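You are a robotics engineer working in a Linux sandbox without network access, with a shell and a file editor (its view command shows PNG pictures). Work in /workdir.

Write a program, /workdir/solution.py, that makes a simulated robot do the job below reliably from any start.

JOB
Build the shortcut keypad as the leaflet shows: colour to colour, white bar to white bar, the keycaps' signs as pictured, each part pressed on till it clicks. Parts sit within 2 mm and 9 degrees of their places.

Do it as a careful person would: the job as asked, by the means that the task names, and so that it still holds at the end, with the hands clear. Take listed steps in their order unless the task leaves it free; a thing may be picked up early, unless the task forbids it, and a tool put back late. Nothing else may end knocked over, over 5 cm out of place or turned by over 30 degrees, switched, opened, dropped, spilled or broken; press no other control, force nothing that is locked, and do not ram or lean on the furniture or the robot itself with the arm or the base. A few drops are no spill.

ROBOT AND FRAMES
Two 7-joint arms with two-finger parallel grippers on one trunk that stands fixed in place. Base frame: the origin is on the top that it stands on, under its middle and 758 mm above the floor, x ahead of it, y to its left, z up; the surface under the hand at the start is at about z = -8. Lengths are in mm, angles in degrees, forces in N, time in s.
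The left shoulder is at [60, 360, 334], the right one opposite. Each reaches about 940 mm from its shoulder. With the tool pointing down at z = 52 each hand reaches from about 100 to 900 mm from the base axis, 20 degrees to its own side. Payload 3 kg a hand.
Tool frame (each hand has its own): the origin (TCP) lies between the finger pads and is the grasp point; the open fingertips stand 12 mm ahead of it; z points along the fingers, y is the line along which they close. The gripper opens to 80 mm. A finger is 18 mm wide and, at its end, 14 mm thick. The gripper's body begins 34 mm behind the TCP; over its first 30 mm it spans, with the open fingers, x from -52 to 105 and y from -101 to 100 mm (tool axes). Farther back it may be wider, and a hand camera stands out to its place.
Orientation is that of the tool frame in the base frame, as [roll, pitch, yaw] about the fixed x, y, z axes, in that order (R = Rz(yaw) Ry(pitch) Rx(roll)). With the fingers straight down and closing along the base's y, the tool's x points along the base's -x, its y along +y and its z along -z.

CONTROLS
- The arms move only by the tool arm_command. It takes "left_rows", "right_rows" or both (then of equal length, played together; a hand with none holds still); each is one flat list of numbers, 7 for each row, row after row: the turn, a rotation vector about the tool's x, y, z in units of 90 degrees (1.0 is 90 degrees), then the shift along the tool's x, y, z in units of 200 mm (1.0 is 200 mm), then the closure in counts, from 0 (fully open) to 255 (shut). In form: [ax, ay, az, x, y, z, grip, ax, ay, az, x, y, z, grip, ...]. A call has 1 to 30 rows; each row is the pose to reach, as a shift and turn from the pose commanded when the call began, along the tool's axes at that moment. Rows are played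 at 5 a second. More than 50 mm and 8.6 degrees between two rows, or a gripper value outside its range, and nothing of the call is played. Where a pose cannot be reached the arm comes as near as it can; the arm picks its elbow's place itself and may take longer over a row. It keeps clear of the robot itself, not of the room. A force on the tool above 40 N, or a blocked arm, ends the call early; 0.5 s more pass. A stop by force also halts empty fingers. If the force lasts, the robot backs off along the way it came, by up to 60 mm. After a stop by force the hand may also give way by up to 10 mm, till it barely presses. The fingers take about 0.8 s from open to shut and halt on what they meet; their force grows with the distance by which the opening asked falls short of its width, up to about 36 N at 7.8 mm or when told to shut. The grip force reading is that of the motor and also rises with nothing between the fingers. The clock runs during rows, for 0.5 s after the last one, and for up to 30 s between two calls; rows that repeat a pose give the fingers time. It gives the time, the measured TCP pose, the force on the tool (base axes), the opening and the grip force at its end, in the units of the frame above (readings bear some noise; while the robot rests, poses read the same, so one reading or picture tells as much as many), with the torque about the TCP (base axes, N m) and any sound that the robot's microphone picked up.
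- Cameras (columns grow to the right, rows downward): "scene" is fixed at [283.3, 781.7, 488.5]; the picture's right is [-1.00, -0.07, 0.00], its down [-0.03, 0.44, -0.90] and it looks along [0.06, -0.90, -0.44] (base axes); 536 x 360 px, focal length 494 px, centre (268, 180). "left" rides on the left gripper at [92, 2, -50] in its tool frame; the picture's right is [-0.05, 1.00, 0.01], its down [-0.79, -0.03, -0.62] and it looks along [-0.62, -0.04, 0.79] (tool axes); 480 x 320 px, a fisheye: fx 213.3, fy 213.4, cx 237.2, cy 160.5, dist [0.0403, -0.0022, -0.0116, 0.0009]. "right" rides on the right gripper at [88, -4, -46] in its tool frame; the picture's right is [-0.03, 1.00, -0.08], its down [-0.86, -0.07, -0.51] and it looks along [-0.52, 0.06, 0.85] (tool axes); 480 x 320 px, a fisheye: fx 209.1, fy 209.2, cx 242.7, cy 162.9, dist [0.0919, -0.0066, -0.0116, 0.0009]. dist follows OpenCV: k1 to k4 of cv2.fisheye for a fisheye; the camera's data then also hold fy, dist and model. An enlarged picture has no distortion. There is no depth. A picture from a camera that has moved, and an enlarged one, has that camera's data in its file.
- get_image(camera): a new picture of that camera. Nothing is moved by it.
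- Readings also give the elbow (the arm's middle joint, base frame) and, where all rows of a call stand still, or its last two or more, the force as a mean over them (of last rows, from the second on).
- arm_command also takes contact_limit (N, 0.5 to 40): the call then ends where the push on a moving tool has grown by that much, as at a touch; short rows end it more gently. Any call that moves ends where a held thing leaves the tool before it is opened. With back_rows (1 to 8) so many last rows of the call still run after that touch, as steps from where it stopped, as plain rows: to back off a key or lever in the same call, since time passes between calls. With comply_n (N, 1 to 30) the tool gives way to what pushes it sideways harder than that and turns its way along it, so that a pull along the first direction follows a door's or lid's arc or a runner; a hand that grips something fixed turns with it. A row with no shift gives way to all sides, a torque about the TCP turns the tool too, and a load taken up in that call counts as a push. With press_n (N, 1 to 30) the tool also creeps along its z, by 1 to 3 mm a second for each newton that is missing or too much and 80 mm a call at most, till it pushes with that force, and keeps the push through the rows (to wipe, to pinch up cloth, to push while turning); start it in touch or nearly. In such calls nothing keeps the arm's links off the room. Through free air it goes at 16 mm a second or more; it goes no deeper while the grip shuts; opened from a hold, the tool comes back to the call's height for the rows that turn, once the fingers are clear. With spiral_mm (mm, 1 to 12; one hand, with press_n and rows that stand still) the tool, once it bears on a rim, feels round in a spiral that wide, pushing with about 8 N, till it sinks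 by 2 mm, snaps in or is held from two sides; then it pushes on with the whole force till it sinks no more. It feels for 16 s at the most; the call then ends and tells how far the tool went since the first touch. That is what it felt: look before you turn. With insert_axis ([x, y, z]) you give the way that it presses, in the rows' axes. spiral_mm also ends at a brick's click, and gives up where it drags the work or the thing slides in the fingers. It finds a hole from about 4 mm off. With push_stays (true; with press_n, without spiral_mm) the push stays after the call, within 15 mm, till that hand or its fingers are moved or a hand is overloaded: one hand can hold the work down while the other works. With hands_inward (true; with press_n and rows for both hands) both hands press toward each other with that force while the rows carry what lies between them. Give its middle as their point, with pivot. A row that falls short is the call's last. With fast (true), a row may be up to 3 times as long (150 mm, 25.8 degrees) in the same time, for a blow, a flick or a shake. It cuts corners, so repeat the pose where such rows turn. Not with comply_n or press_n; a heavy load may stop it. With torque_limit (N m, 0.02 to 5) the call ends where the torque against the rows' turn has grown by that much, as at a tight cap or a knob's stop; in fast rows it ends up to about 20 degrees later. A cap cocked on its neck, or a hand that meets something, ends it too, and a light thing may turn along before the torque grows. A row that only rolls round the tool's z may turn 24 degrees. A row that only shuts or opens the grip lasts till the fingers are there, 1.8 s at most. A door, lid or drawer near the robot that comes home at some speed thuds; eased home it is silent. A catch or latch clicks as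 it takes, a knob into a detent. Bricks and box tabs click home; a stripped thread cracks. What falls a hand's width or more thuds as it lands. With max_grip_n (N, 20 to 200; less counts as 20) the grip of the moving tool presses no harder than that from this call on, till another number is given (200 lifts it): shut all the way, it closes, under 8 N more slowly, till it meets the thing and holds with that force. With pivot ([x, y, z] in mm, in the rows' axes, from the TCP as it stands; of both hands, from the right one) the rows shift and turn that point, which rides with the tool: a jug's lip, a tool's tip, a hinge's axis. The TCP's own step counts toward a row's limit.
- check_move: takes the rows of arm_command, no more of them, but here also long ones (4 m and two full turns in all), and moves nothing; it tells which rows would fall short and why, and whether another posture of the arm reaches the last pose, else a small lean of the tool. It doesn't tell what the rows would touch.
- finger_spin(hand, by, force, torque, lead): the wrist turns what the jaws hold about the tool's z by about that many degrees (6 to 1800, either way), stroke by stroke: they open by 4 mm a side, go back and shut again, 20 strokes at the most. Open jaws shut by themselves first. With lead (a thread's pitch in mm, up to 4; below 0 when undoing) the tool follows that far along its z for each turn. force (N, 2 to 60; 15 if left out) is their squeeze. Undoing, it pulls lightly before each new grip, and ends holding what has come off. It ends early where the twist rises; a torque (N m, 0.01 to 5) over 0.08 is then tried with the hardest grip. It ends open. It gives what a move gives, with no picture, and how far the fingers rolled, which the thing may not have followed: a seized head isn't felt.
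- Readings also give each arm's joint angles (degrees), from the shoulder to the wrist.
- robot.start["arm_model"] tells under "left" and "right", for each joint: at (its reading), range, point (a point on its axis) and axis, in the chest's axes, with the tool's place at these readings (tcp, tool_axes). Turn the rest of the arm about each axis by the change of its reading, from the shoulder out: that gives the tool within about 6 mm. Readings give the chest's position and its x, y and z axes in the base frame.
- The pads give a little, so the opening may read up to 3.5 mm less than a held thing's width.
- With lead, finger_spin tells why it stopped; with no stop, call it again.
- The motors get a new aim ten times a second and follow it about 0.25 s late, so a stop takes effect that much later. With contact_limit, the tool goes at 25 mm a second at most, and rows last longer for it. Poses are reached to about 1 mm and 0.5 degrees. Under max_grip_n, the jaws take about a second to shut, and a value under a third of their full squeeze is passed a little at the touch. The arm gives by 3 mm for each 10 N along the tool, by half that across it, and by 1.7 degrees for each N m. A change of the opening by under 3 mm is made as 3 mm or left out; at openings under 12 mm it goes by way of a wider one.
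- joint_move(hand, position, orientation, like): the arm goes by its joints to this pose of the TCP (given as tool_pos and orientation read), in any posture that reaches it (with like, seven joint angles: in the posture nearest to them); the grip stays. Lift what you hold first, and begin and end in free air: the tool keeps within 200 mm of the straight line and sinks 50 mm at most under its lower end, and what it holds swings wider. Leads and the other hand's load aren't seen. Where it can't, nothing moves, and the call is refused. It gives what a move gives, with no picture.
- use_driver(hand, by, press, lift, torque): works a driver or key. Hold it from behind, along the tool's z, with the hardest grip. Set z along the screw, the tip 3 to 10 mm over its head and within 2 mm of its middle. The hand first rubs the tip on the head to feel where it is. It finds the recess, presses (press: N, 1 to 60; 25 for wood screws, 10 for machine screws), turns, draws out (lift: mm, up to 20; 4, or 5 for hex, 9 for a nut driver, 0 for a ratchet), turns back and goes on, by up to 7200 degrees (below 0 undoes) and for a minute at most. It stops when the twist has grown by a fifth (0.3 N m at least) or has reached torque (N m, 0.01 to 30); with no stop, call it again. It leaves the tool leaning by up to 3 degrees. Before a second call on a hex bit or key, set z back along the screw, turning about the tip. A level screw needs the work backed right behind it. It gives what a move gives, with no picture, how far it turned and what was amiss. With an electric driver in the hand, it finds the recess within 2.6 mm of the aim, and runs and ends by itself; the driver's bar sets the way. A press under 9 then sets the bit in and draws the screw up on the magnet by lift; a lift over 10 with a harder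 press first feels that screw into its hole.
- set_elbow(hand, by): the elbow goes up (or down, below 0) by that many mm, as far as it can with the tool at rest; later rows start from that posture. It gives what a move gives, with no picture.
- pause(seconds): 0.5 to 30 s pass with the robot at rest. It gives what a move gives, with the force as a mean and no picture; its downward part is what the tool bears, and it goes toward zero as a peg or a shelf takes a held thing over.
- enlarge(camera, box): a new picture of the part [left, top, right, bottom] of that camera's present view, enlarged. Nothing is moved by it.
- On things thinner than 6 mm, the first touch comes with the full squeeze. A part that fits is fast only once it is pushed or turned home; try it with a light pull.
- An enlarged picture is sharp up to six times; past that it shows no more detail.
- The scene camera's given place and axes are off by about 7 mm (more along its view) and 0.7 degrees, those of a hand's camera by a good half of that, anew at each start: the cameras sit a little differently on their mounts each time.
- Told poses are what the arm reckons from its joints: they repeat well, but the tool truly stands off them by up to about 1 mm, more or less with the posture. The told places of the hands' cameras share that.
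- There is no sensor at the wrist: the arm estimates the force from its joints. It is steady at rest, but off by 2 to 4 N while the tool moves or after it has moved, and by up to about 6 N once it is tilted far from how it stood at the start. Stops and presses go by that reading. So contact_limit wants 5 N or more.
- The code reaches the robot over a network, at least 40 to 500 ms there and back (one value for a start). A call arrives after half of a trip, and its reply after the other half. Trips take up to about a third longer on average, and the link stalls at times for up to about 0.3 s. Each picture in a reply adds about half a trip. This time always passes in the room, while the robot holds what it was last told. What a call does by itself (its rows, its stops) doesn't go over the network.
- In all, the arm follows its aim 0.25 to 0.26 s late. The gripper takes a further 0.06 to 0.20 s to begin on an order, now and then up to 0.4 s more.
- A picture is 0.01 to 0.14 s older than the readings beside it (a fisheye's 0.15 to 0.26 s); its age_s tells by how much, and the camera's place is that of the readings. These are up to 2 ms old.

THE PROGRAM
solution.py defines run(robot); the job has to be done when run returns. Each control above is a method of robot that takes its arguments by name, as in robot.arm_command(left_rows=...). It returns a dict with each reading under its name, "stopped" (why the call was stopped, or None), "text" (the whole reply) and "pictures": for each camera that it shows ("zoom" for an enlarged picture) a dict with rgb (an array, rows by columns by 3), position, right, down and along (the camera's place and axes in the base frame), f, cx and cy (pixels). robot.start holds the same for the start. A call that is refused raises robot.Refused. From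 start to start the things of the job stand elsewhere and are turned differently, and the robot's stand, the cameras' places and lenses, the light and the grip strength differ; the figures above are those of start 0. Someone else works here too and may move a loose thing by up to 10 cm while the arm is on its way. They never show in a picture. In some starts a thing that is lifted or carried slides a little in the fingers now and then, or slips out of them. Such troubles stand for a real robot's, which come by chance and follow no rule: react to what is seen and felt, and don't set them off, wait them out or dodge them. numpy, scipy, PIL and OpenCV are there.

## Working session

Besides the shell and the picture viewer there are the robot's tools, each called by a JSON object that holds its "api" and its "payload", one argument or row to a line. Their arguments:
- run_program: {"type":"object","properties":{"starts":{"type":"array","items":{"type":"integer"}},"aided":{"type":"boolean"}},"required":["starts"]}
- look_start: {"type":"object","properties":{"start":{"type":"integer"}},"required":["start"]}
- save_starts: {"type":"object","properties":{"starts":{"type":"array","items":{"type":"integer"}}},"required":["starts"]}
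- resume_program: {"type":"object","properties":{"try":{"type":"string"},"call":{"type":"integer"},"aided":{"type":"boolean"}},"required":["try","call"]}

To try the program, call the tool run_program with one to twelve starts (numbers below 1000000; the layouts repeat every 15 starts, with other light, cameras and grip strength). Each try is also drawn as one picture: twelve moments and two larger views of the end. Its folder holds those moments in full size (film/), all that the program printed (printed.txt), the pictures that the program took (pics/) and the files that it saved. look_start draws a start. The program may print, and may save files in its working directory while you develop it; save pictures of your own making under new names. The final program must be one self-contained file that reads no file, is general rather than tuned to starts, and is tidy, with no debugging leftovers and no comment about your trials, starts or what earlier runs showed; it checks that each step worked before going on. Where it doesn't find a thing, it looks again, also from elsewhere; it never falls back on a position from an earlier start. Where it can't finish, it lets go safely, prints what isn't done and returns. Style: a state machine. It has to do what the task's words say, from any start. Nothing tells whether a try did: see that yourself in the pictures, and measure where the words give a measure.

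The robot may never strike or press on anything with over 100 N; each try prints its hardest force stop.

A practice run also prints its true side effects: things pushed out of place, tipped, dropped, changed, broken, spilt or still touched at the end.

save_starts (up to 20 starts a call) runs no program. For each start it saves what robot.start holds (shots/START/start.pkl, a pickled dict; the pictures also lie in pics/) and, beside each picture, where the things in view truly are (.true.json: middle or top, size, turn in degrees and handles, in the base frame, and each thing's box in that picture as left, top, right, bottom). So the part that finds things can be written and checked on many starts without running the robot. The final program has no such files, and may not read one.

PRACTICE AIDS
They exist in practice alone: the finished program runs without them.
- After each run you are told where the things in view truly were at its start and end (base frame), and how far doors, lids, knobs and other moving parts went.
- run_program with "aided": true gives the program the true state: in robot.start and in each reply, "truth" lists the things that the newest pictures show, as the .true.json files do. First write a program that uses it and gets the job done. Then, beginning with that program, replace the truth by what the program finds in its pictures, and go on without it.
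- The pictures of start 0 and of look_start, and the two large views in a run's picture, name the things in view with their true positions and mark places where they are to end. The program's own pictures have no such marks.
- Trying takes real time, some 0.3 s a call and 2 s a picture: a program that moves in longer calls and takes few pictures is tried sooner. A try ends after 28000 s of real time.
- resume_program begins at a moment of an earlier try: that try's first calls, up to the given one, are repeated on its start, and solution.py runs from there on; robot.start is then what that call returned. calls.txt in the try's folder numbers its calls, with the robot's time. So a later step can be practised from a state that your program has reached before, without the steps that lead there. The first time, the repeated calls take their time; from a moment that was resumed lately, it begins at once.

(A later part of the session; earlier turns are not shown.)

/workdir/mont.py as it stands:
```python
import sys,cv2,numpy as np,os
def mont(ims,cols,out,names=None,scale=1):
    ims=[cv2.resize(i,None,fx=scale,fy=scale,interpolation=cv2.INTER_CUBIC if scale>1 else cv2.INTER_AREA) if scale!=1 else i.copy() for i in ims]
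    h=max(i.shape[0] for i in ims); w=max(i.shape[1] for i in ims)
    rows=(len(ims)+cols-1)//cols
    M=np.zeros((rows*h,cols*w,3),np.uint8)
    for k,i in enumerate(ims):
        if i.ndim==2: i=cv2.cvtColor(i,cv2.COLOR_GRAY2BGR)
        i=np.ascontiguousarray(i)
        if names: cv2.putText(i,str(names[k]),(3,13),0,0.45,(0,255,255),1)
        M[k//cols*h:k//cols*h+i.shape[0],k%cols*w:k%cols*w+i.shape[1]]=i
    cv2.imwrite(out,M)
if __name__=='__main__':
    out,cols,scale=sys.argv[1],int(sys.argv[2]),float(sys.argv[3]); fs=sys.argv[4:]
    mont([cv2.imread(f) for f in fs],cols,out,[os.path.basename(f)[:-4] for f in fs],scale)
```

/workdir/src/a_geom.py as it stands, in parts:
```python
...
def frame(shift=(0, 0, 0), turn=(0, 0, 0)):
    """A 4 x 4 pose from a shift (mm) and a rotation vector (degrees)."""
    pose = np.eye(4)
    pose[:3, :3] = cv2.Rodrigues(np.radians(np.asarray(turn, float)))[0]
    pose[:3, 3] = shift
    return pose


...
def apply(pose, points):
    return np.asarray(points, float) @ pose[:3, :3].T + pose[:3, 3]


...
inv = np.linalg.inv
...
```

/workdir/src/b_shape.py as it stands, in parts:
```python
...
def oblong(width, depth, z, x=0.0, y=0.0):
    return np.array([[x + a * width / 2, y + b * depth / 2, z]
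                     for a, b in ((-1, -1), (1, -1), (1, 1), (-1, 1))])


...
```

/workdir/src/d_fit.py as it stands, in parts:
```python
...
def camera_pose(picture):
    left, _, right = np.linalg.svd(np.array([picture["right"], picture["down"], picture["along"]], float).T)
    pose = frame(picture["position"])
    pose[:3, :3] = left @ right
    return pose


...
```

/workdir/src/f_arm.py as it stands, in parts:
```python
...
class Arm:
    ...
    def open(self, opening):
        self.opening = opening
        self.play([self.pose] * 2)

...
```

```bash
cd /workdir && grep -v "^clock\|^\[\]" runs/012_start17/printed.txt | sed -e "s/'left_mean force.*of\": \[[-0-9., ]*\]//" | grep -v "   find .*\(switch\|keycap\|case\)" | cut -c1-170 | head -190; head -6 runs/012_start17/printed.txt
```

```text
[ 1.19 -3.    5.09  0.01  0.03 -0.12  0.62  2.5  -2.69  0.14 -2.21] [0.87 0.94 0.93 0.91 0.83 0.94]
[[-0.02  0.04  0.21 -0.   -0.    0.  ]
 [ 0.16 -0.09 -0.1  -0.01  0.   -0.01]
 [-0.07  0.03  0.22  0.01 -0.01  0.01]
 [-0.04 -0.01 -0.    0.    0.01  0.  ]
 [-0.04  0.   -0.24 -0.    0.01 -0.  ]
 [ 0.02  0.03 -0.08  0.   -0.01 -0.  ]]
== display
   find display score 0.76 q 0.83 [ 332.35 -177.66   15.02] [ 0.    0.   86.06]
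   alone [ 332.21 -177.24   15.77] [-0.01  0.02 85.64] 0.7454545454545455
   both [ 332.32 -177.31   15.37] [-0.01  0.01 85.98] 0.696969696969697 truth [332.0, -177.0, 22.0] 86.0 [15.0, 29.0]
   down False [0.33 0.35 0.01] [-0.   -0.1  -0.42] [-0.8 -0.4  1.9]
   gap 18.0 17.92462624353246 [-0.7 -0.3  2.1]
   find display score 0.62 q 0.79 [287.44 103.07  19.68] [ -0.2   -0.09 112.63]
   held change [-0.15  0.08 -0.04] [0.07 0.3  0.26]
   free [-0.18  0.07 -0.06] [0.07 0.31 0.26] 0.7969924812030075
   case change [-0.04  0.05  0.18] [-0.05  0.1   0.05]
   off [-0.69 -0.56 10.8 ] [-0.08  0.01  0.33] [ 0.3 -1.   0.9]
   find display score 0.58 q 0.78 [287.61 103.12  17.05] [ -0.33  -0.15 113.12]
   held change [-0.1  -0.03 -0.05] [-0.1   0.06  0.01]
   free [-0.09  0.17 -0.  ] [ 0.75  0.32 -0.04] 0.8571428571428571
   off [0.38 0.12 8.56] [-0.18  0.07 -0.16] [ 0.6 -0.7  0.3]
   touch True [0.2  0.43 1.56] [-0.18  0.07 -0.16] [ 0.9 -0.5  0.9]
   press 15 [-0.3   0.21  1.26] [-0.08  0.27 -0.16] [-3.2 -0.1 15.5] {'stopped': None, }
   press 28 [0.55 0.12 0.06] [ 0.02  0.17 -0.26] [-5.5  4.7 28.4] {'stopped': None, , 'heard': 'snap'}
['heard: snap']
   find display score 0.61 q 0.86 [286.4  103.32   6.16] [ -0.66   0.49 112.56]
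   pressed [0.18 0.19 0.34] [ 0.08  0.6  -0.25] slid [-0.18  0.02 -0.08] [ 0.07  0.4  -0.01]
   eased [0.55 0.12 0.06] [ 0.02  0.17 -0.26] [-0.9 -1.1  0.8]
   case change [ 0.39  0.01 -0.19] [-0.    0.   -0.16]
   find display score 0.69 q 0.75 [286.41 103.68   6.21] [ -0.18  -0.07 112.51]
   SEAT [0.   0.02 0.54] [-0.13  0.1  -0.14] 0.7515151515151515
== yellow switch
   alone [284.42   0.89  15.47] [-0.01 -0.    0.72] 0.948905109489051
   both [284.98   0.94  15.88] [-0.01 -0.01  0.61] 0.8581081081081081 truth [285.0, 1.0, 23.0] 1.0 [15.0, 30.0]
   down False [ 0.03 -0.45 -0.05] [-0.   -0.2  -0.09] [0.6 0.  0.2]
   gap 13.6 14.854068338202843 [0.6 0.  0.2]
   held change [-0.05  0.57 -0.18] [-0.17 -0.19  0.1 ]
   free [-0.25  0.54 -0.29] [-0.25 -0.15  0.2 ] 0.9716981132075472
   case change [0.08 0.07 0.14] [-0.04 -0.02  0.1 ]
   off [0.01 0.24 9.36] [0.06 0.22 0.27] [ 0.7 -0.5  0.7]
   held change [-0.17  0.05 -0.08] [0.11 0.24 0.05]
   free [-0.59  0.03 -0.28] [0.08 0.44 0.12] 0.9811320754716981
   off [-0.02 -0.04  6.47] [-0.03 -0.34 -0.08] [-0.1  0.   0.6]
   touch True [-0.17  0.13  1.27] [-0.03 -0.34 -0.08] [-0.8 -0.9  1. ]
   press 15 [-0.2   0.13  0.97] [-0.03 -0.24 -0.08] [-3.8  1.6 17. ] {'stopped': None, }
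   press 28 [-0.25  0.35 -2.03] [-0.03 -0.14 -0.18] [-6.5  0.2 23.6] {'stopped': None, }
   pressed [-0.94 -0.52 -0.24] [-0.73 -0.01  0.67] slid [-0.55 -0.23  1.28] [-0.66  0.12  0.82]
   eased [-0.15  0.45 -1.93] [-0.03 -0.34 -0.18] [0.2 0.3 0.3]
   case change [-0.56  0.17 -0.4 ] [-0.    0.04 -0.08]
   SEAT [0.   0.03 1.21] [-0.13  0.01 -0.56] 0.8978102189781022
== green switch
   alone [347.9  -38.49  15.54] [-0.01 -0.01 23.23] 0.9781021897810219
   both [348.69 -38.22  16.11] [ 0.   -0.02 23.36] 0.8918918918918919 truth [348.0, -38.0, 23.0] 23.0 [15.0, 30.0]
   down False [ 0.13 -0.52  0.19] [-0.3   0.1  -0.34] [0.1 0.9 0.7]
   gap 13.6 14.854068338202843 [-0.1  0.9  0.9]
   held change [ 0.03  0.76 -0.18] [-0.06 -0.26  0.38]
   free [-0.22  0.74 -0.31] [-0.08 -0.23  0.44] 0.9809523809523809
   case change [ 0.7  -0.14  0.51] [-0.03  0.07  0.04]
   off [ 0.86 -0.39  8.89] [-0.33 -0.15 -0.06] [-0.5 -0.8  0.5]
   held change [-0.3  -0.01 -0.11] [-0.07  0.35  0.14]
   free [-0.65 -0.02 -0.28] [-0.09  0.53  0.15] 0.9714285714285714
   off [-0.48  0.23  6.67] [0.09 0.   0.08] [ 0.6 -0.4  0.2]
   touch True [-0.57  0.27  3.87] [0.09 0.   0.08] [-0.2 -0.3  1.5]
   press 15 [ 0.07  0.67 -0.92] [ 0.09 -0.1  -0.12] [-4.3  2.1 16.1] {'stopped': None, , 'heard': 'snap'}
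['heard: snap']
   press 28 [-0.1   0.96 -1.62] [0.19 0.1  0.08] [-4.2  3.2 28.2] {'stopped': None, }
   pressed [4.34 0.4  0.  ] [-0.75  0.09  0.12] slid [ 4.38 -0.15  1.46] [-0.9  -0.06  0.06]
   eased [ 0.12  0.98 -1.62] [ 0.19  0.1  -0.02] [ 0.1  0.5 -3. ]
   case change [-0.81 -0.45 -0.42] [ 0.01  0.03 -0.19]
   SEAT [-0.   -0.01  0.07] [ 0.02  0.03 -0.26] 0.8905109489051095
== red switch
   alone [ 265.2  -127.97   15.42] [-0.01  0.   80.01] 0.9197080291970803
   both [ 265.76 -126.84   16.3 ] [-0.    0.   79.93] 0.39416058394160586 truth [266.0, -127.0, 23.0] 80.0 [15.0, 30.0]
   down False [-0.12 -0.35 -0.63] [-0.    0.   -0.17] [1.6 0.  0.7]
   gap 13.6 14.854068338202843 [ 0.6 -0.4  0.5]
   held change [ 0.34  0.73 -0.22] [-0.08 -0.19 -0.01]
   free [-0.2   0.72 -0.5 ] [-0.08 -0.05 -0.02] 0.9811320754716981
   case change [0.19 0.11 0.25] [-0.01  0.07  0.02]
   off [-0.34  0.21  9.17] [-0.07 -0.15  0.08] [-0.3 -0.8  0.9]
   held change [-0.33 -0.   -0.22] [-0.09 -0.02  0.05]
   free [-0.95 -0.01 -0.55] [-0.07  0.13  0.03] 0.9905660377358491
   off [ 0.09 -0.08  6.85] [0.14 0.32 0.04] [-0.5 -0.3 -0.3]
   touch True [0.16 0.01 3.55] [0.14 0.22 0.04] [ 0.  -0.9  1. ]
   press 15 [ 0.52  0.56 -0.05] [0.24 0.12 0.04] [-5.2  2.7 13.4] {'stopped': None, , 'heard': 'snap'}
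['heard: snap']
   press 28 [-0.21  0.45 -1.85] [0.04 0.32 0.04] [-7.2  4.8 27.2] {'stopped': None, }
   pressed [ 0.1   0.14 -0.17] [-0.22 -0.41  0.13] slid [-0.02 -0.08  1.67] [-0.21 -0.73  0.11]
   eased [-0.21  0.45 -1.85] [0.04 0.32 0.04] [0.2 0.  0.9]
   case change [ 0.1   0.01 -0.1 ] [-0.01  0.02 -0.05]
   SEAT [-0.   -0.01  0.09] [ 0.01  0.03 -0.09] 0.9124087591240876
== purple switch
   alone [284.87 -50.66  15.91] [   0.      0.02 -156.8 ] 0.9854014598540146
   both [285.04 -50.56  15.77] [   0.01    0.02 -156.73] 0.9662162162162162 truth [285.0, -50.0, 23.0] -157.0 [15.0, 30.0]
   down False [ 0.29 -0.34  0.24] [-0.1  -0.1   0.07] [0.6 0.2 0.8]
   gap 13.6 14.854068338202843 [0.6 0.3 0.8]
   held change [ 0.25  0.6  -0.11] [-0.14  0.17 -0.12]
   free [-0.2   0.6  -0.34] [-0.08  0.32 -0.2 ] 0.9809523809523809
   case change [-0.26 -0.01 -0.23] [ 0.02  0.02 -0.05]
   off [-0.13 -0.33  9.93] [-0.17  0.06  0.21] [0.3 0.1 0.7]
   held change [-0.16 -0.02 -0.08] [ 0.03 -0.02  0.  ]
   free [-0.32 -0.02 -0.17] [ 0.08  0.03 -0.03] 0.9809523809523809
   off [0.22 0.09 6.55] [-0.14  0.04  0.21] [0.8 0.1 0.3]
   touch True [-0.26  0.5   3.35] [-0.14  0.04  0.21] [0.9 0.4 0.2]
   press 15 [-0.11  0.42  0.25] [0.16 0.04 0.11] [-4.2  1.4 15.7] {'stopped': None, , 'heard': 'snap'}
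['heard: snap']
   press 28 [-0.05  0.41 -0.55] [0.26 0.14 0.21] [-6.8  2.  28.4] {'stopped': None, }
   pressed [-1.02  0.07  0.47] [-0.35  3.86  0.15] slid [-1.1  -0.08  0.92] [-0.53  3.69 -0.04]
   eased [-0.08  0.45 -0.45] [ 0.26 -0.06  0.12] [-0.3 -1.1 -1.7]
   case change [-0.39  0.04 -0.01] [-0.02 -0.01 -0.13]
   SEAT [ 0.   -0.01  0.08] [ 0.01  0.03 -0.22] 0.8905109489051095
== orange switch
   alone [347.72   4.81  15.65] [  0.     0.   -41.53] 0.9197080291970803
   both [348.03   4.56  15.93] [ -0.     0.01 -41.41] 0.9051094890510949 truth [348.0, 5.0, 23.0] -41.0 [15.0, 30.0]
   down False [ 0.09  0.14 -0.4 ] [ 0.1  -0.4   0.09] [ 0.3 -1.3  0.2]
   gap 13.6 14.854068338202843 [ 0.9 -0.7  0.3]
   held change [-0.22  0.06 -0.1 ] [-0.07 -0.36  0.4 ]
   free [-0.43  0.05 -0.21] [-0.08 -0.34  0.48] 0.9905660377358491
   case change [ 0.06 -0.04  0.06] [-0.    0.    0.01]
   off [-0.37 -0.23  9.93] [-0.07 -0.26  0.37] [0.3 0.4 0.7]
   held change [-0.25 -0.   -0.07] [0.01 0.37 0.1 ]
   free [-0.41  0.01 -0.15] [0.04 0.46 0.1 ] 0.9905660377358491
   off [ 0.11 -0.31  6.66] [-0.06  0.11 -0.03] [ 0.4 -0.5 -0.1]
   touch True [0.26 0.06 3.46] [-0.06  0.11 -0.03] [ 0.4 -0.3  0.7]
   press 15 [0.09 0.26 0.96] [ 0.04  0.21 -0.03] [-3.5  1.1 14.7] {'stopped': None, }
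   press 28 [ 0.03  0.33 -1.34] [-0.16  0.21  0.07] [-5.5  2.9 28.5] {'stopped': None, , 'heard': 'snap'}
['heard: snap']
   pressed [-1.    0.11  0.29] [-0.34  2.98 -0.15] slid [-1.17 -0.06  1.37] [-0.18  2.81 -0.17]
   eased [-0.03  0.37 -1.34] [-0.16  0.11 -0.03] [ 0.3 -0.2 -4.5]
   case change [0.2  0.17 0.06] [-0.05  0.03 -0.07]
   SEAT [-0.   -0.01  0.12] [ 0.02  0.02 -0.04] 0.8540145985401459
== blue switch
   alone [240.83  16.98  15.82] [-0.01  0.   83.27] 0.9854014598540146
   both [240.92  17.4   16.13] [-0.01 -0.01 83.22] 0.6959459459459459 truth [241.0, 17.0, 23.0] 83.0 [15.0, 30.0]
   down False [0.21 0.06 0.3 ] [ 0.1  -0.   -0.28] [-0.1  0.8  1.7]
   gap 13.6 14.854068338202843 [-0.1  0.8  1.8]
   held change [ 0.21  0.21 -0.2 ] [-0.04 -0.38  0.3 ]
   free [-0.4   0.2  -0.52] [-0.01 -0.27  0.37] 0.9905660377358491
   case change [-0.02 -0.07  0.15] [-0.03 -0.03  0.04]
   off [0.02 0.52 9.21] [-0.12 -0.15  0.13] [ 0.2 -1.5  0. ]
   held change [-0.37 -0.01 -0.2 ] [-0.    0.09 -0.03]
   free [-0.83  0.   -0.43] [ 0.11  0.21 -0.14] 0.9905660377358491
   off [0.51 0.11 7.5 ] [ 0.28 -0.37 -0.4 ] [-0.2 -1.6  0.6]
   touch True [ 0.2  -0.09  3.7 ] [ 0.28 -0.37 -0.3 ] [ 0.1 -0.8  2.1]
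   press 15 [0.16 0.13 3.4 ] [ 0.28 -0.27 -0.3 ] [-3.   1.6 15.1] {'stopped': None, }
   press 28 [-0.22  0.12  2.6 ] [ 0.18 -0.07 -0.3 ] [-4.8  4.  28. ] {'stopped': None, }
   pressed [-6.6  -0.42  0.09] [-1.18  0.25  1.3 ] slid [-6.44 -0.44 -2.59] [-1.37  0.32  1.57]
   eased [0.03 0.61 2.5 ] [ 0.28 -0.27 -0.3 ] [ 0.  -0.9 -0.6]
   case change [-0.06 -0.17 -0.19] [-0.02 -0.   -0.1 ]
   SEAT [0.   0.02 1.1 ] [-0.13  0.03  0.04] 0.9197080291970803
== yellow keycap
   alone [ 287.49 -159.02   16.16] [ -0.     0.   -82.52] 0.9625
   both [ 287.62 -159.67   15.68] [ -0.01   0.   -82.6 ] 0.4024390243902439 truth [288.0, -159.0, 21.0] -83.0 [15.0, 26.0]
   down False [-0.89  0.36  0.06] [-0.3 -0.2 -0.1] [0.5 0.5 1.4]
   gap 15.6 15.773279940435277 [0.3 0.6 2.8]
   held change [ 0.31 -0.05 -0.01] [ 1.03  0.14 -0.05]
   free [ 0.62  0.05 -0.16] [1.38 0.08 0.15] 0.9027777777777778
   case change [-0.45  0.07  0.37] [0.01 0.01 0.17]
   off [ 0.88 -0.32  7.74] [-0.36  0.14 -0.22] [0.4 0.5 0.5]
   held change [-0.1   0.01  0.02] [0.27 0.18 0.02]
   free [ 0.01  0.05 -0.04] [0.38 0.14 0.18] 0.8636363636363636
   off [-0.4   0.23  5.65] [ 0.01 -0.18  0.3 ] [ 0.9 -1.   0.3]
   touch True [-0.31  0.2   2.55] [ 0.01 -0.18  0.3 ] [-0.2 -1.1  2. ]
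   press 15 [ 0.05 -0.05  1.15] [ 0.01 -0.28  0.2 ] [-2.1  0.1 16.9] {'stopped': None, , 'heard': 'snap'}
['heard: snap']
   press 28 [-0.31 -0.43 -2.25] [ 0.01 -0.38  0.3 ] [-4.4  1.6 25.2] {'stopped': None, , 'heard': 'snap'}
['heard: snap']
   pressed [ 0.03 -0.07 -0.29] [0.71 0.21 0.25] slid [0.59 0.1  1.85] [0.7  0.54 0.  ]
   eased [-0.58 -0.45 -2.35] [ 0.01 -0.18  0.3 ] [-1.8  0.1 -2.4]
   case change [ 0.45 -0.02 -0.37] [-0.01  0.02 -0.13]
   SEAT [ 0.   -0.01  0.65] [ 0.02 -0.01 -1.41] 0.525
== green keycap
   alone [240.04 -26.78  16.01] [  0.    -0.   101.15] 1.0
   both [240.11 -27.1   15.78] [  0.     0.   100.96] 0.5405405405405406 truth [240.0, -27.0, 21.0] 101.0 [15.0, 26.0]
   down False [-0.17  0.36 -0.54] [0.1  0.1  0.06] [-0.4 -0.1  1.1]
   gap 15.5 15.773279940435277 [ 0.4 -1.5  0.8]
   held change [0.17 1.23 0.05] [-0.22  0.22 -0.3 ]
   free [0.25 1.24 0.09] [-0.22  0.18 -0.37] 0.9074074074074074
   case change [0.24 0.18 0.13] [0.01 0.01 0.05]
   off [-0.32  0.32  7.82] [-0.02 -0.19 -0.22] [ 0.7 -0.8  0.4]
   held change [-0.06  0.04 -0.06] [-0.03 -0.14 -0.06]
   free [-0.15  0.03 -0.11] [-0.03 -0.08 -0.08] 0.8148148148148148
   off [-0.09  0.05  6.05] [-0.16  0.27  0.22] [ 0.2 -0.6 -0.2]
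   touch True [0.17 0.7  1.35] [-0.16  0.27  0.22] [-0.8  0.3  1.4]
   press 15 [-0.26  0.22  0.05] [-0.16  0.37  0.22] [-2.   1.1 12.6] {'stopped': None, , 'heard': 'snap'}
['heard: snap']
   press 28 [-0.51  0.2  -0.05] [-0.16  0.47  0.12] [-3.6  2.7 27.4] {'stopped': None, }
   pressed [-1.12  0.   -0.2 ] [-0.39  0.53  0.28] slid [-0.92 -0.17 -0.35] [-0.2   0.02  0.11]
   eased [-0.24  0.22  0.05] [-0.16  0.27  0.22] [ 0.1  0.6 -3.5]
   case change [-0.01 -0.3   0.16] [-0.01  0.05 -0.09]
   find case score 0.74 q 0.84 [320.86 120.3   14.19] [  0.26  -0.11 112.61]
   find case score 0.78 q 0.95 [318.93 118.24  13.53] [ -0.04  -0.05 112.61]
   find case score 0.65 q 0.93 [321.08 117.35  15.25] [ -0.38  -0.18 112.73]
   find case score 0.73 q 0.91 [323.08 115.36  14.06] [ -0.24   0.19 112.59]
   find case score 0.75 q 0.80 [323.78 117.12  15.78] [ -0.08   0.01 112.59]
   find case score 0.71 q 0.91 [324.91 118.7   14.77] [  0.06   0.14 112.62]
```

View /workdir/runs/012_start17/film.png

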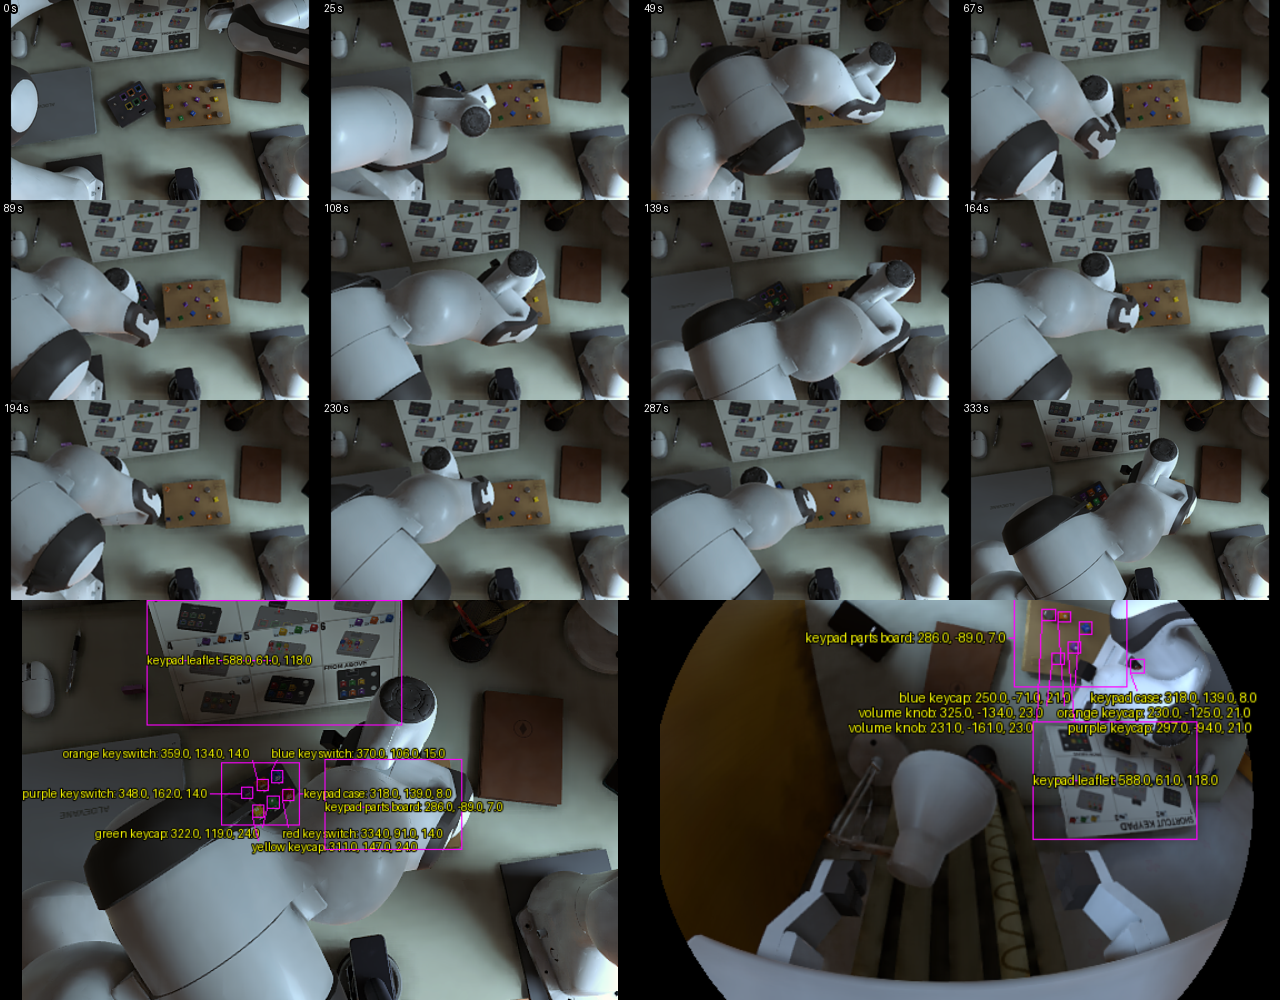

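```bash
cd /workdir && ls runs/012_start17/o* | tail -28 | xargs -n1 basename | tr '\n' ' '; cd runs/012_start17; python ../../mont.py ../../v/a.png 4 1 $(ls o* | tail -27 | sed -n '3p;4p;6p;9p;12p;15p;16p;21p;22p;24p;25p;27p')
```

```text
o090_blue_switch.png o091_yellow_keycap.png o092_yellow_keycap.png o093_yellow_keycap.png o094_yellow_keycap.png o095_yellow_keycap.png o096_case.png o097_yellow_keycap.png o098_yellow_keycap.png o099_yellow_keycap.png o100_case.png o101_yellow_keycap.png o102_yellow_keycap.png o103_green_keycap.png o104_green_keycap.png o105_green_keycap.png o106_green_keycap.png o107_green_keycap.png o108_case.png o109_green_keycap.png o110_green_keycap.png o111_green_keycap.png o112_case.png o113_green_keycap.png o114_green_keycap.png o115_red_keycap.png o116_red_keycap.png o117_red_keycap.png 
```

View /workdir/v/a.png

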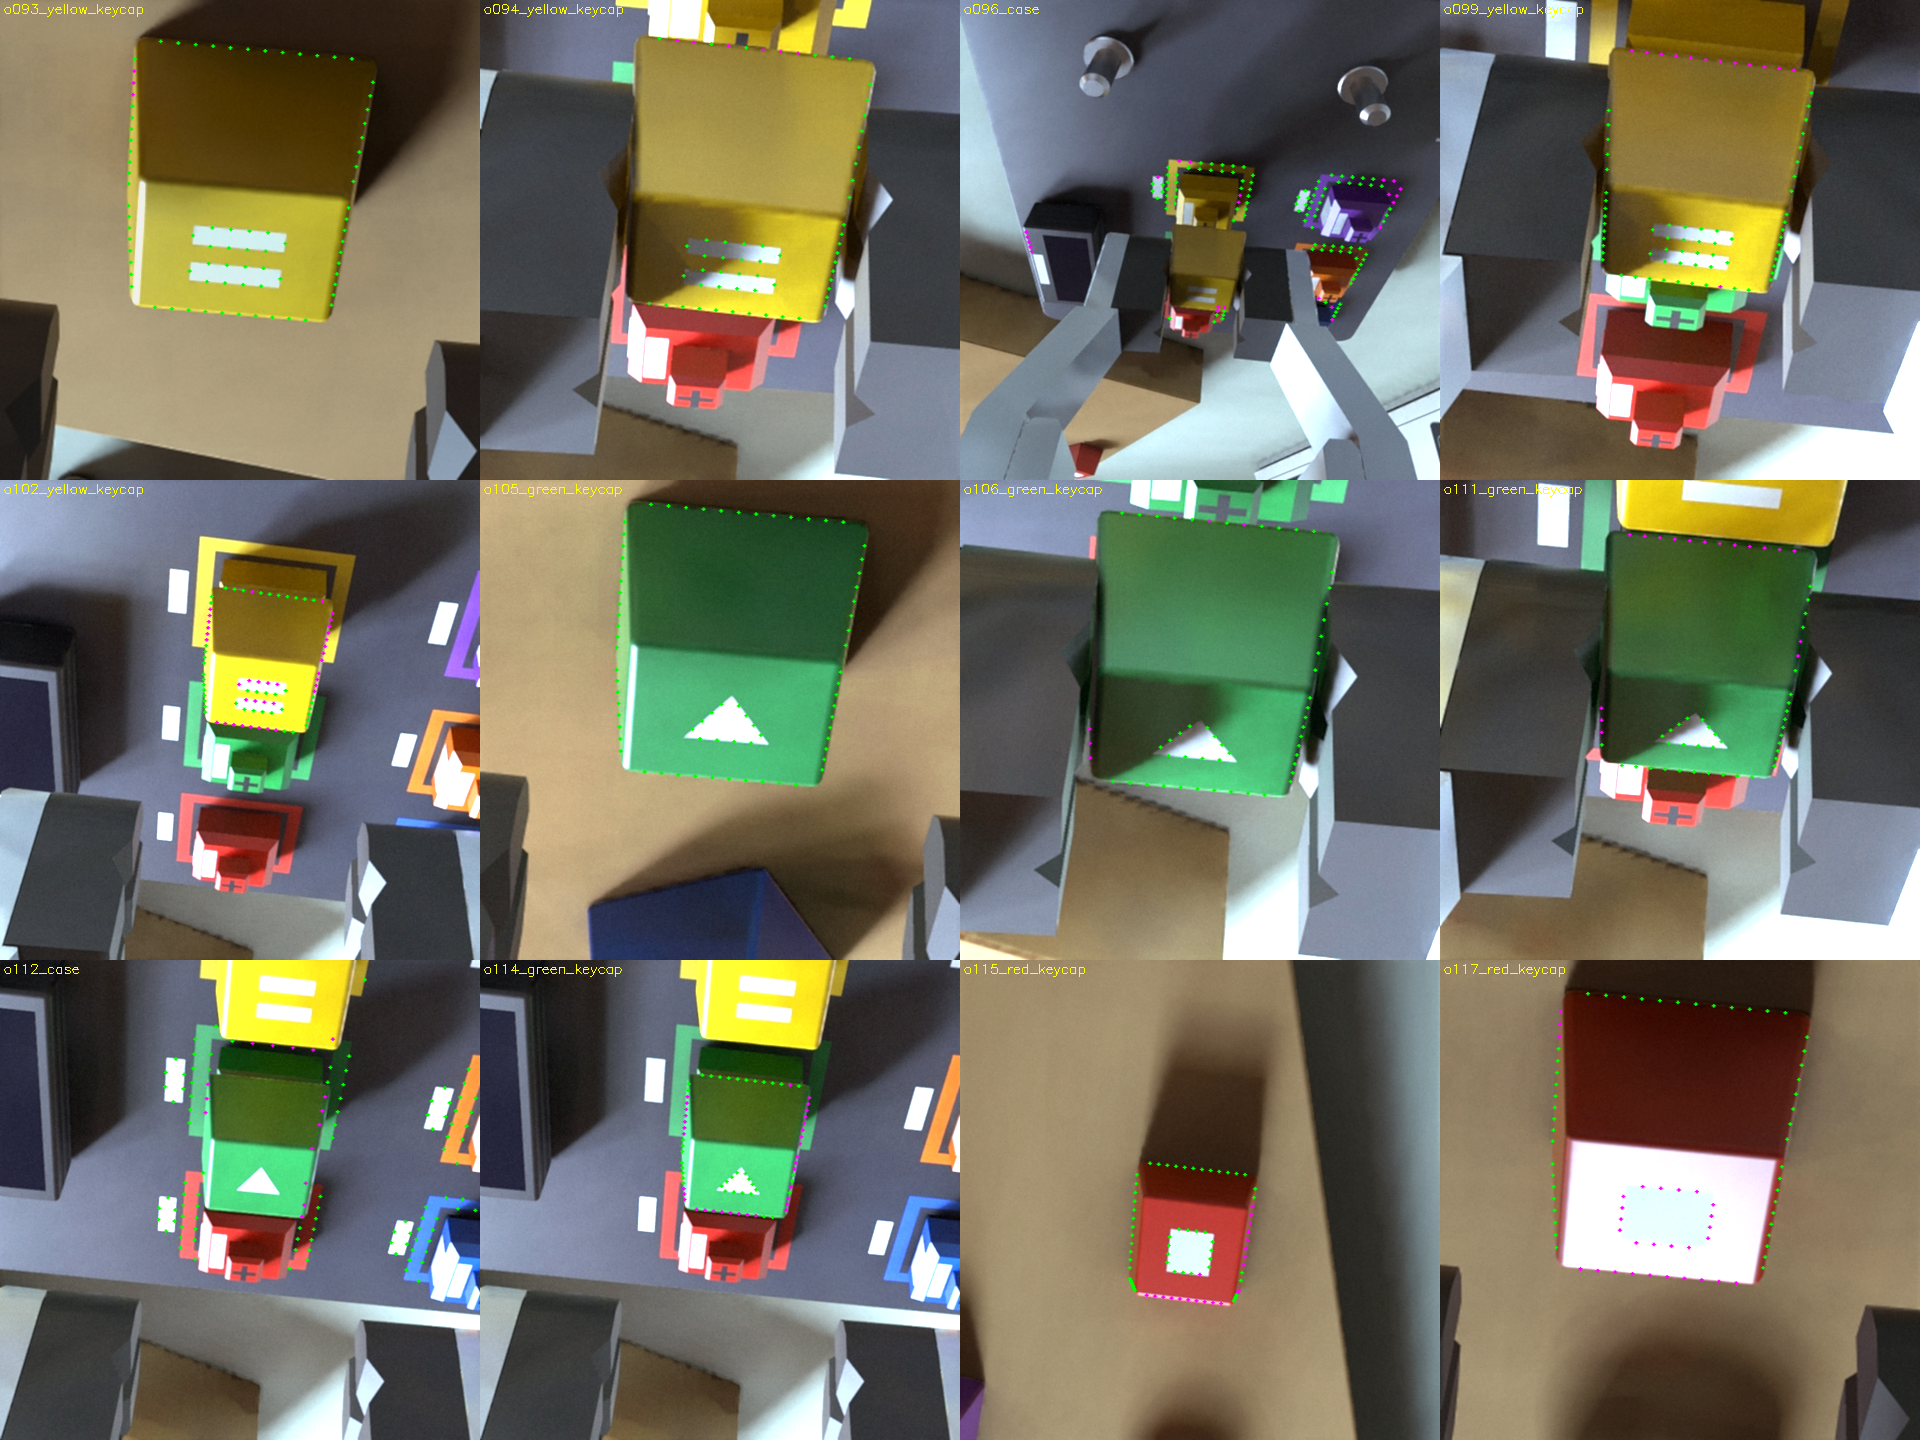

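```bash
cd /workdir && head -20 runs/012_start17/calls.txt | cut -c1-100; cat > exp2.py <<'E'

np.set_printoptions(precision=2,suppress=True,linewidth=200)
def run(robot):
    r=robot.pause(seconds=.5)
    def pos(r): return np.array(r['left_tool_pos'])
    R=Rotation.from_euler('xyz',r['left_orientation'],degrees=True).as_matrix()
    c=pos(r).copy()
    def mv(d,n=1,hold=1,**k):
        nonlocal c
        d=np.array(d,float); rows=[]
        for i in list(range(1,n+1))+[n]*hold: rows+=[0,0,0,*(d*i/n/200),0]
        r=robot.arm_command(left_rows=[float(x) for x in rows],**k); c=c+R@d
        print(d,n,hold,k,R.T@(pos(r)-c),r['left_orientation'])
    for d in (2,2,2,0,0,-2,-2,-2): mv((0,0,d))
    for d in (2,2,2,-2,-2,-2): mv((0,0,d),hold=6)
    for d in (4,4,-4,-4): mv((0,0,d),n=4,contact_limit=6)
    for d in (1,1,1,-1,-1,-1): mv((0,0,d))
    for d in (.6,.6,-.6,-.6,.3,.3,.3,.3): mv((d,0,0))
    for d in (4,4,-4,-4): mv((0,0,d),n=12,hold=0)
    for k in range(3): mv((0,0,0),press_n=3)
E
cat src/a_geom.py exp2.py > solution.py
```

```text
1 4.0 s arm_command
2 9.1 s arm_command
3 12.1 s arm_command
4 12.3 s get_image
5 19.1 s arm_command
6 22.5 s arm_command
7 22.7 s enlarge
8 25.5 s arm_command
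9 25.7 s enlarge
10 28.6 s arm_command
11 28.9 s enlarge
12 31.8 s arm_command
13 32.0 s enlarge
14 35.0 s arm_command
15 35.2 s enlarge
16 37.8 s arm_command
17 38.1 s enlarge
18 43.2 s arm_command
19 43.5 s enlarge
20 45.4 s arm_command
```

{"api": "resume_program", "payload": {
  "try": "012_start17",
  "call": 6
}}

```text
start 17: the program ran to its end; ended at 86 s after 40 calls; force stops 0; side effects: none; picture: runs/013_start17/film.png
truly, at the start (base frame, mm): keypad case middle [318.0, 139.0, 8.0], turned 113.0 degrees; red key switch middle [266.0, -127.0, 23.0], turned 80.0 degrees; red keycap middle [347.0, -78.0, 21.0], turned -24.0 degrees; green key switch middle [348.0, -38.0, 23.0], turned 23.0 degrees; green keycap middle [240.0, -27.0, 21.0], turned 101.0 degrees; yellow key switch middle [285.0, 1.0, 23.0], turned 1.0 degrees; yellow keycap middle [288.0, -159.0, 21.0], turned -83.0 degrees; blue key switch middle [241.0, 17.0, 23.0], turned 83.0 degrees; blue keycap middle [250.0, -71.0, 21.0], turned 130.0 degrees; orange key switch middle [348.0, 5.0, 23.0], turned -41.0 degrees; orange keycap middle [230.0, -125.0, 21.0], turned -90.0 degrees; purple key switch middle [285.0, -50.0, 23.0], turned -157.0 degrees; purple keycap middle [297.0, -94.0, 21.0], turned 147.0 degrees; volume knob middle [325.0, -134.0, 23.0], turned -13.0 degrees; volume knob middle [231.0, -161.0, 23.0], turned -87.0 degrees; display middle [332.0, -177.0, 22.0], turned 86.0 degrees
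truly, at the end (base frame, mm): keypad case middle [318.0, 139.0, 8.0], turned 113.0 degrees; red key switch middle [266.0, -127.0, 23.0], turned 80.0 degrees; red keycap middle [347.0, -78.0, 21.0], turned -24.0 degrees; green key switch middle [348.0, -38.0, 23.0], turned 23.0 degrees; green keycap middle [240.0, -27.0, 21.0], turned 101.0 degrees; yellow key switch middle [285.0, 1.0, 23.0], turned 1.0 degrees; yellow keycap middle [288.0, -159.0, 21.0], turned -83.0 degrees; blue key switch middle [241.0, 17.0, 23.0], turned 83.0 degrees; blue keycap middle [250.0, -71.0, 21.0], turned 130.0 degrees; orange key switch middle [348.0, 5.0, 23.0], turned -41.0 degrees; orange keycap middle [230.0, -125.0, 21.0], turned -90.0 degrees; purple key switch middle [285.0, -50.0, 23.0], turned -157.0 degrees; purple keycap middle [297.0, -94.0, 21.0], turned 147.0 degrees; volume knob middle [325.0, -134.0, 23.0], turned -13.0 degrees; volume knob middle [231.0, -161.0, 23.0], turned -87.0 degrees; display middle [332.0, -177.0, 22.0], turned 86.0 degrees
[0. 0. 2.] 1 1 {} [ 0.23 -0.01 -0.6 ] [179.8, 0.1, -27.6]
[0. 0. 2.] 1 1 {} [ 0.1  -0.06  0.2 ] [179.8, 0.2, -27.6]
[0. 0. 2.] 1 1 {} [ 0.14 -0.2  -0.3 ] [179.8, 0.2, -27.6]
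[0. 0. 0.] 1 1 {} [ 0.23 -0.25 -0.4 ] [179.8, 0.1, -27.6]
[0. 0. 0.] 1 1 {} [ 0.23 -0.25 -0.4 ] [179.8, 0.2, -27.6]
[ 0.  0. -2.] 1 1 {} [ 0.05 -0.15 -0.5 ] [179.8, 0.1, -27.6]
[ 0.  0. -2.] 1 1 {} [ 0.13 -0.19 -0.4 ] [179.8, 0.1, -27.6]
[ 0.  0. -2.] 1 1 {} [ 0.17 -0.32 -0.2 ] [179.8, 0.2, -27.6]
[0. 0. 2.] 1 6 {} [ 0.31 -0.28 -0.3 ] [179.8, 0.1, -27.6]
[0. 0. 2.] 1 6 {} [ 0.27 -0.15 -0.2 ] [179.8, 0.1, -27.6]
[0. 0. 2.] 1 6 {} [ 0.18 -0.34 -0.1 ] [179.8, 0.1, -27.6]
[ 0.  0. -2.] 1 6 {} [ 0.09 -0.28  0.1 ] [179.8, 0.2, -27.6]
[ 0.  0. -2.] 1 6 {} [-0.09 -0.18 -0.1 ] [179.8, 0.1, -27.6]
[ 0.  0. -2.] 1 6 {} [ 0.35 -0.18 -0.1 ] [179.8, 0.1, -27.6]
[0. 0. 4.] 4 1 {'contact_limit': 6} [ 0.56  0.83 -0.3 ] [179.8, 0.2, -27.6]
[0. 0. 4.] 4 1 {'contact_limit': 6} [ 0.2   0.33 -0.4 ] [179.8, 0.2, -27.6]
[ 0.  0. -4.] 4 1 {'contact_limit': 6} [ 0.28  0.52 -0.1 ] [179.8, 0.1, -27.6]
[ 0.  0. -4.] 4 1 {'contact_limit': 6} [ 0.41  0.35 -0.1 ] [179.8, 0.1, -27.6]
[0. 0. 1.] 1 1 {} [0.46 0.43 0.2 ] [179.8, 0.1, -27.6]
[0. 0. 1.] 1 1 {} [0.41 0.34 0.  ] [179.8, 0.1, -27.6]
[0. 0. 1.] 1 1 {} [0.42 0.56 0.2 ] [179.8, 0.2, -27.6]
[ 0.  0. -1.] 1 1 {} [0.55 0.39 0.1 ] [179.8, 0.1, -27.6]
[ 0.  0. -1.] 1 1 {} [0.5  0.52 0.3 ] [179.8, 0.1, -27.6]
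[ 0.  0. -1.] 1 1 {} [0.32 0.4  0.2 ] [179.8, 0.2, -27.6]
[0.6 0.  0. ] 1 1 {} [-0.23  0.48  0.2 ] [179.8, 0.1, -27.6]
[0.6 0.  0. ] 1 1 {} [ 0.14 -0.02  0.1 ] [179.8, 0.1, -27.6]
[-0.6  0.   0. ] 1 1 {} [0.65 0.02 0.1 ] [179.8, 0.1, -27.6]
[-0.6  0.   0. ] 1 1 {} [0.37 0.71 0.4 ] [179.8, 0.1, -27.6]
[0.3 0.  0. ] 1 1 {} [0.16 0.66 0.4 ] [179.8, 0.1, -27.6]
[0.3 0.  0. ] 1 1 {} [-0.14  0.66  0.4 ] [179.8, 0.1, -27.6]
[0.3 0.  0. ] 1 1 {} [0.71 0.06 0.4 ] [179.8, 0.1, -27.6]
[0.3 0.  0. ] 1 1 {} [0.41 0.06 0.4 ] [179.8, 0.1, -27.6]
[0. 0. 4.] 12 0 {} [ 0.38  0.18 -0.5 ] [179.8, 0.1, -27.6]
[0. 0. 4.] 12 0 {} [ 0.25  0.35 -0.3 ] [179.8, 0.1, -27.6]
[ 0.  0. -4.] 12 0 {} [ 0.19  0.05 -0.5 ] [179.8, 0.1, -27.6]
[ 0.  0. -4.] 12 0 {} [ 0.41  0.06 -0.4 ] [179.8, 0.2, -27.6]
[0. 0. 0.] 1 1 {'press_n': 3} [ 0.59 -0.04  3.6 ] [179.8, 0.2, -27.6]
[0. 0. 0.] 1 1 {'press_n': 3} [ 0.37 -0.04  4.5 ] [179.8, 0.2, -27.6]
[0. 0. 0.] 1 1 {'press_n': 3} [0.38 0.18 5.4 ] [179.8, 0.2, -27.6]
```

```bash
cd /workdir && cat > t2.py <<'E'
from pm import *
import glob
ims=[];nm=[]
for f in sorted(glob.glob('shots/*/start.pkl')):
    S=pickle.load(open(f,'rb')); pic=S['pictures']['scene']; C=camera_pose(pic)
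    for side in ('left','right'):
        P=frame(S[side+'_tool_pos']); P[:3,:3]=Rotation.from_euler('xyz',S[side+'_orientation'],degrees=True).as_matrix()
        def pr(p):
            q=apply(inv(C)@P,p); return q[...,:2]/q[...,2:]*pic['f']+(pic['cx'],pic['cy']),q[...,2]
        u,d=pr(np.array([20,0,-60.]))
        if d>200 and 30<u[0]<pic['rgb'].shape[1]-30 and 25<u[1]<330:
            r=190*pic['f']/d; k=200/r; M=np.array([[k,0,200-k*u[0]],[0,k,200-k*u[1]]])
            im=cv2.warpAffine(pic['rgb'][...,::-1].copy(),M,(400,400),flags=cv2.INTER_CUBIC); im=cv2.convertScaleAbs(im,alpha=1.4)
            for ring in (oblong(157,201,-34,26.5,0),):
                cv2.polylines(im,[np.int32(pr(ring)[0]@M[:,:2].T+M[:,2])],True,(0,0,255),1)
            ims.append(im); nm.append(f.split('/')[1]+side+str((inv(P)@camera_pose(S['pictures'][side]))[:3,3].round()))
print(len(ims)); mont(ims[:15],5,'v/a.png',nm)
E
python t2.py
```

```text
36
```

View /workdir/v/a.png

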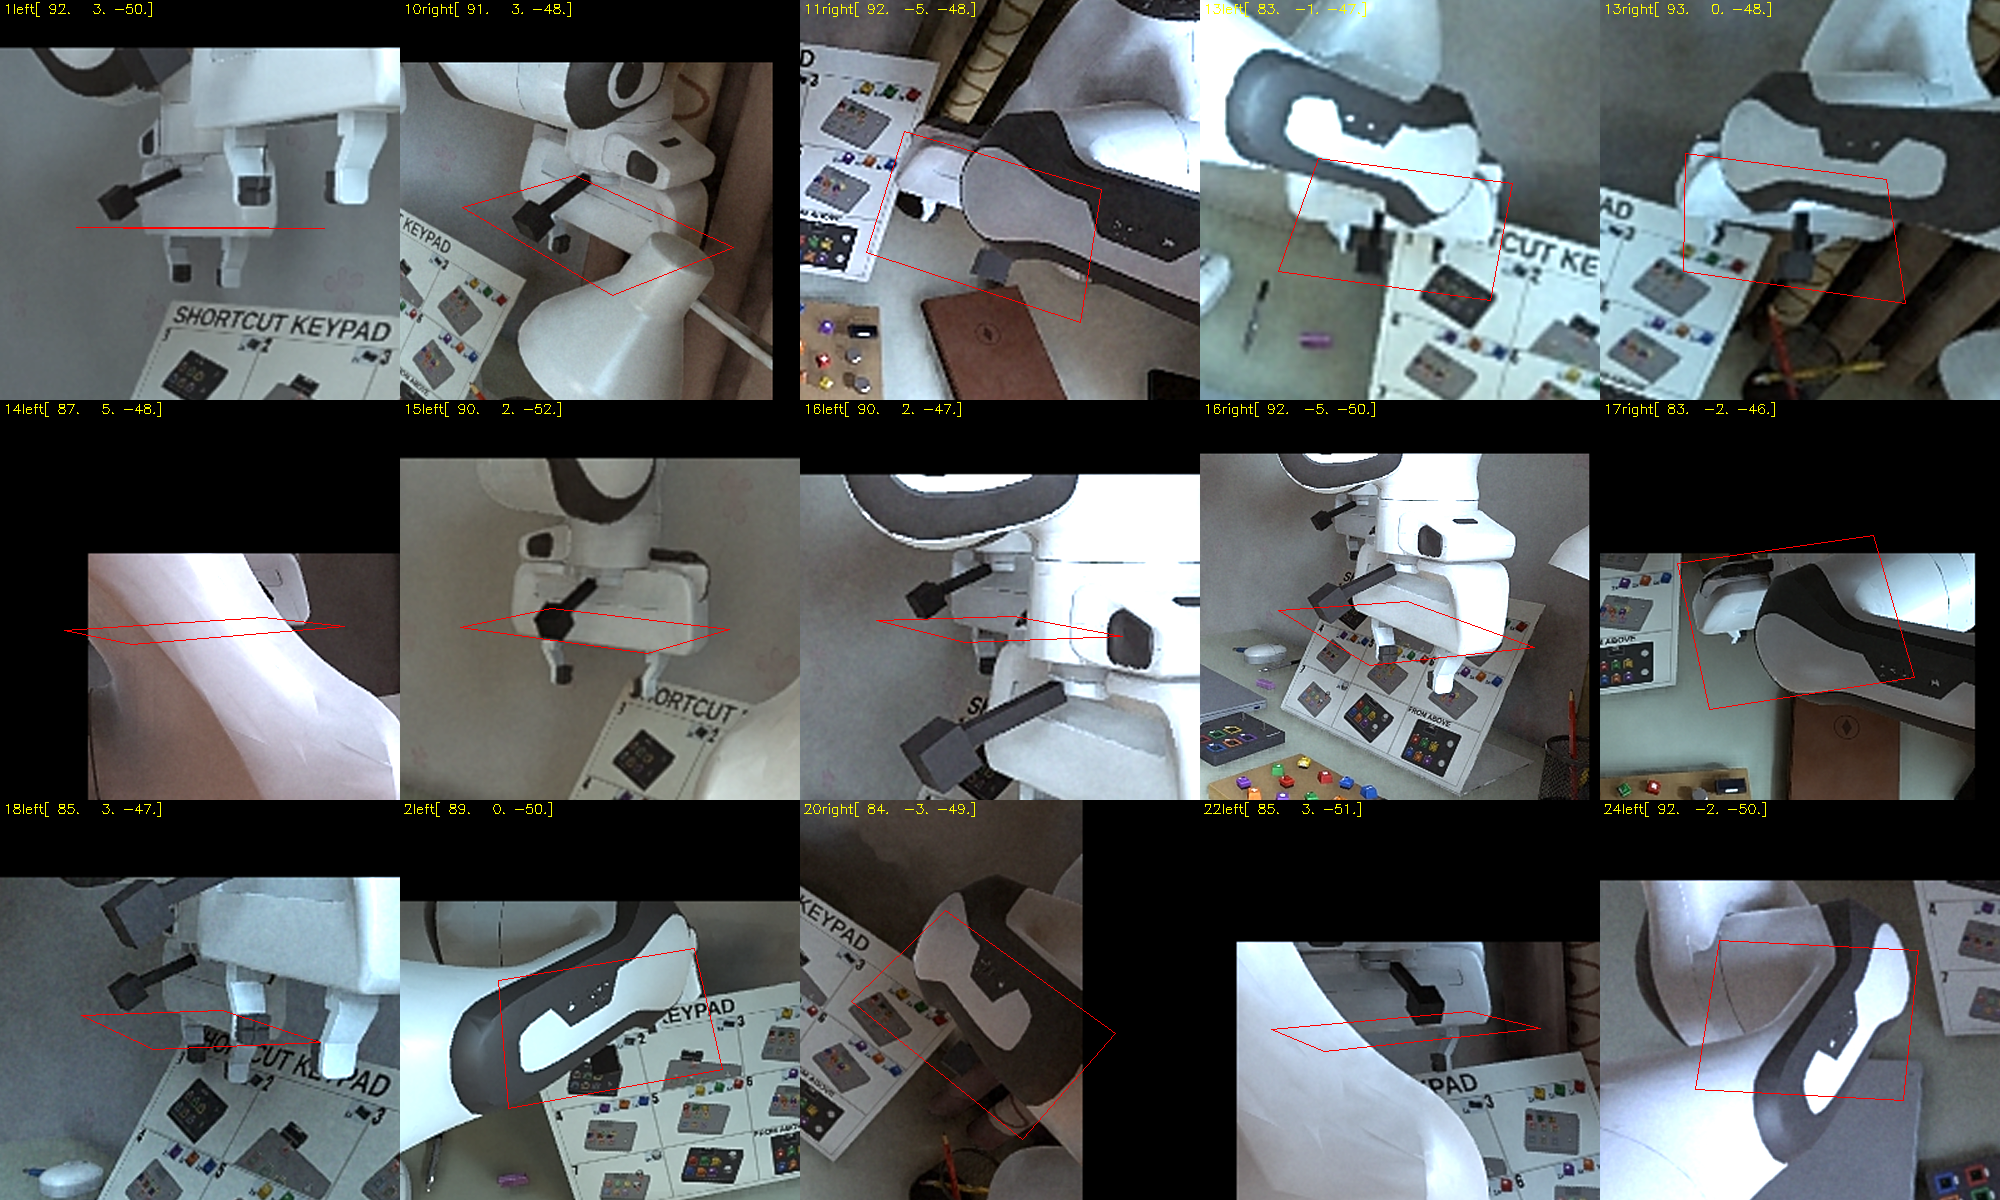

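```bash
cd /workdir && cat > t1.py <<'E'
from pm import *
import glob
fs=sorted(glob.glob('runs/011_start*/views.pkl'))
ims=[];nm=[]
for f in fs[::2][:4]:
    D=pickle.load(open(f,'rb'))
    for v in [v for v in D['V'] if v['tag']=='wide']+[v for v in D['V'] if v['tag']=='stereo'][1:2]:
        ims.append(np.ascontiguousarray(v['pic']['rgb'][...,::-1])); nm.append(f.split('/')[1]+' f%.0f'%v['pic']['f'])
mont(ims,4,'v/a.png',nm,1.)
E
python t1.py
```

```text
(no output)
```

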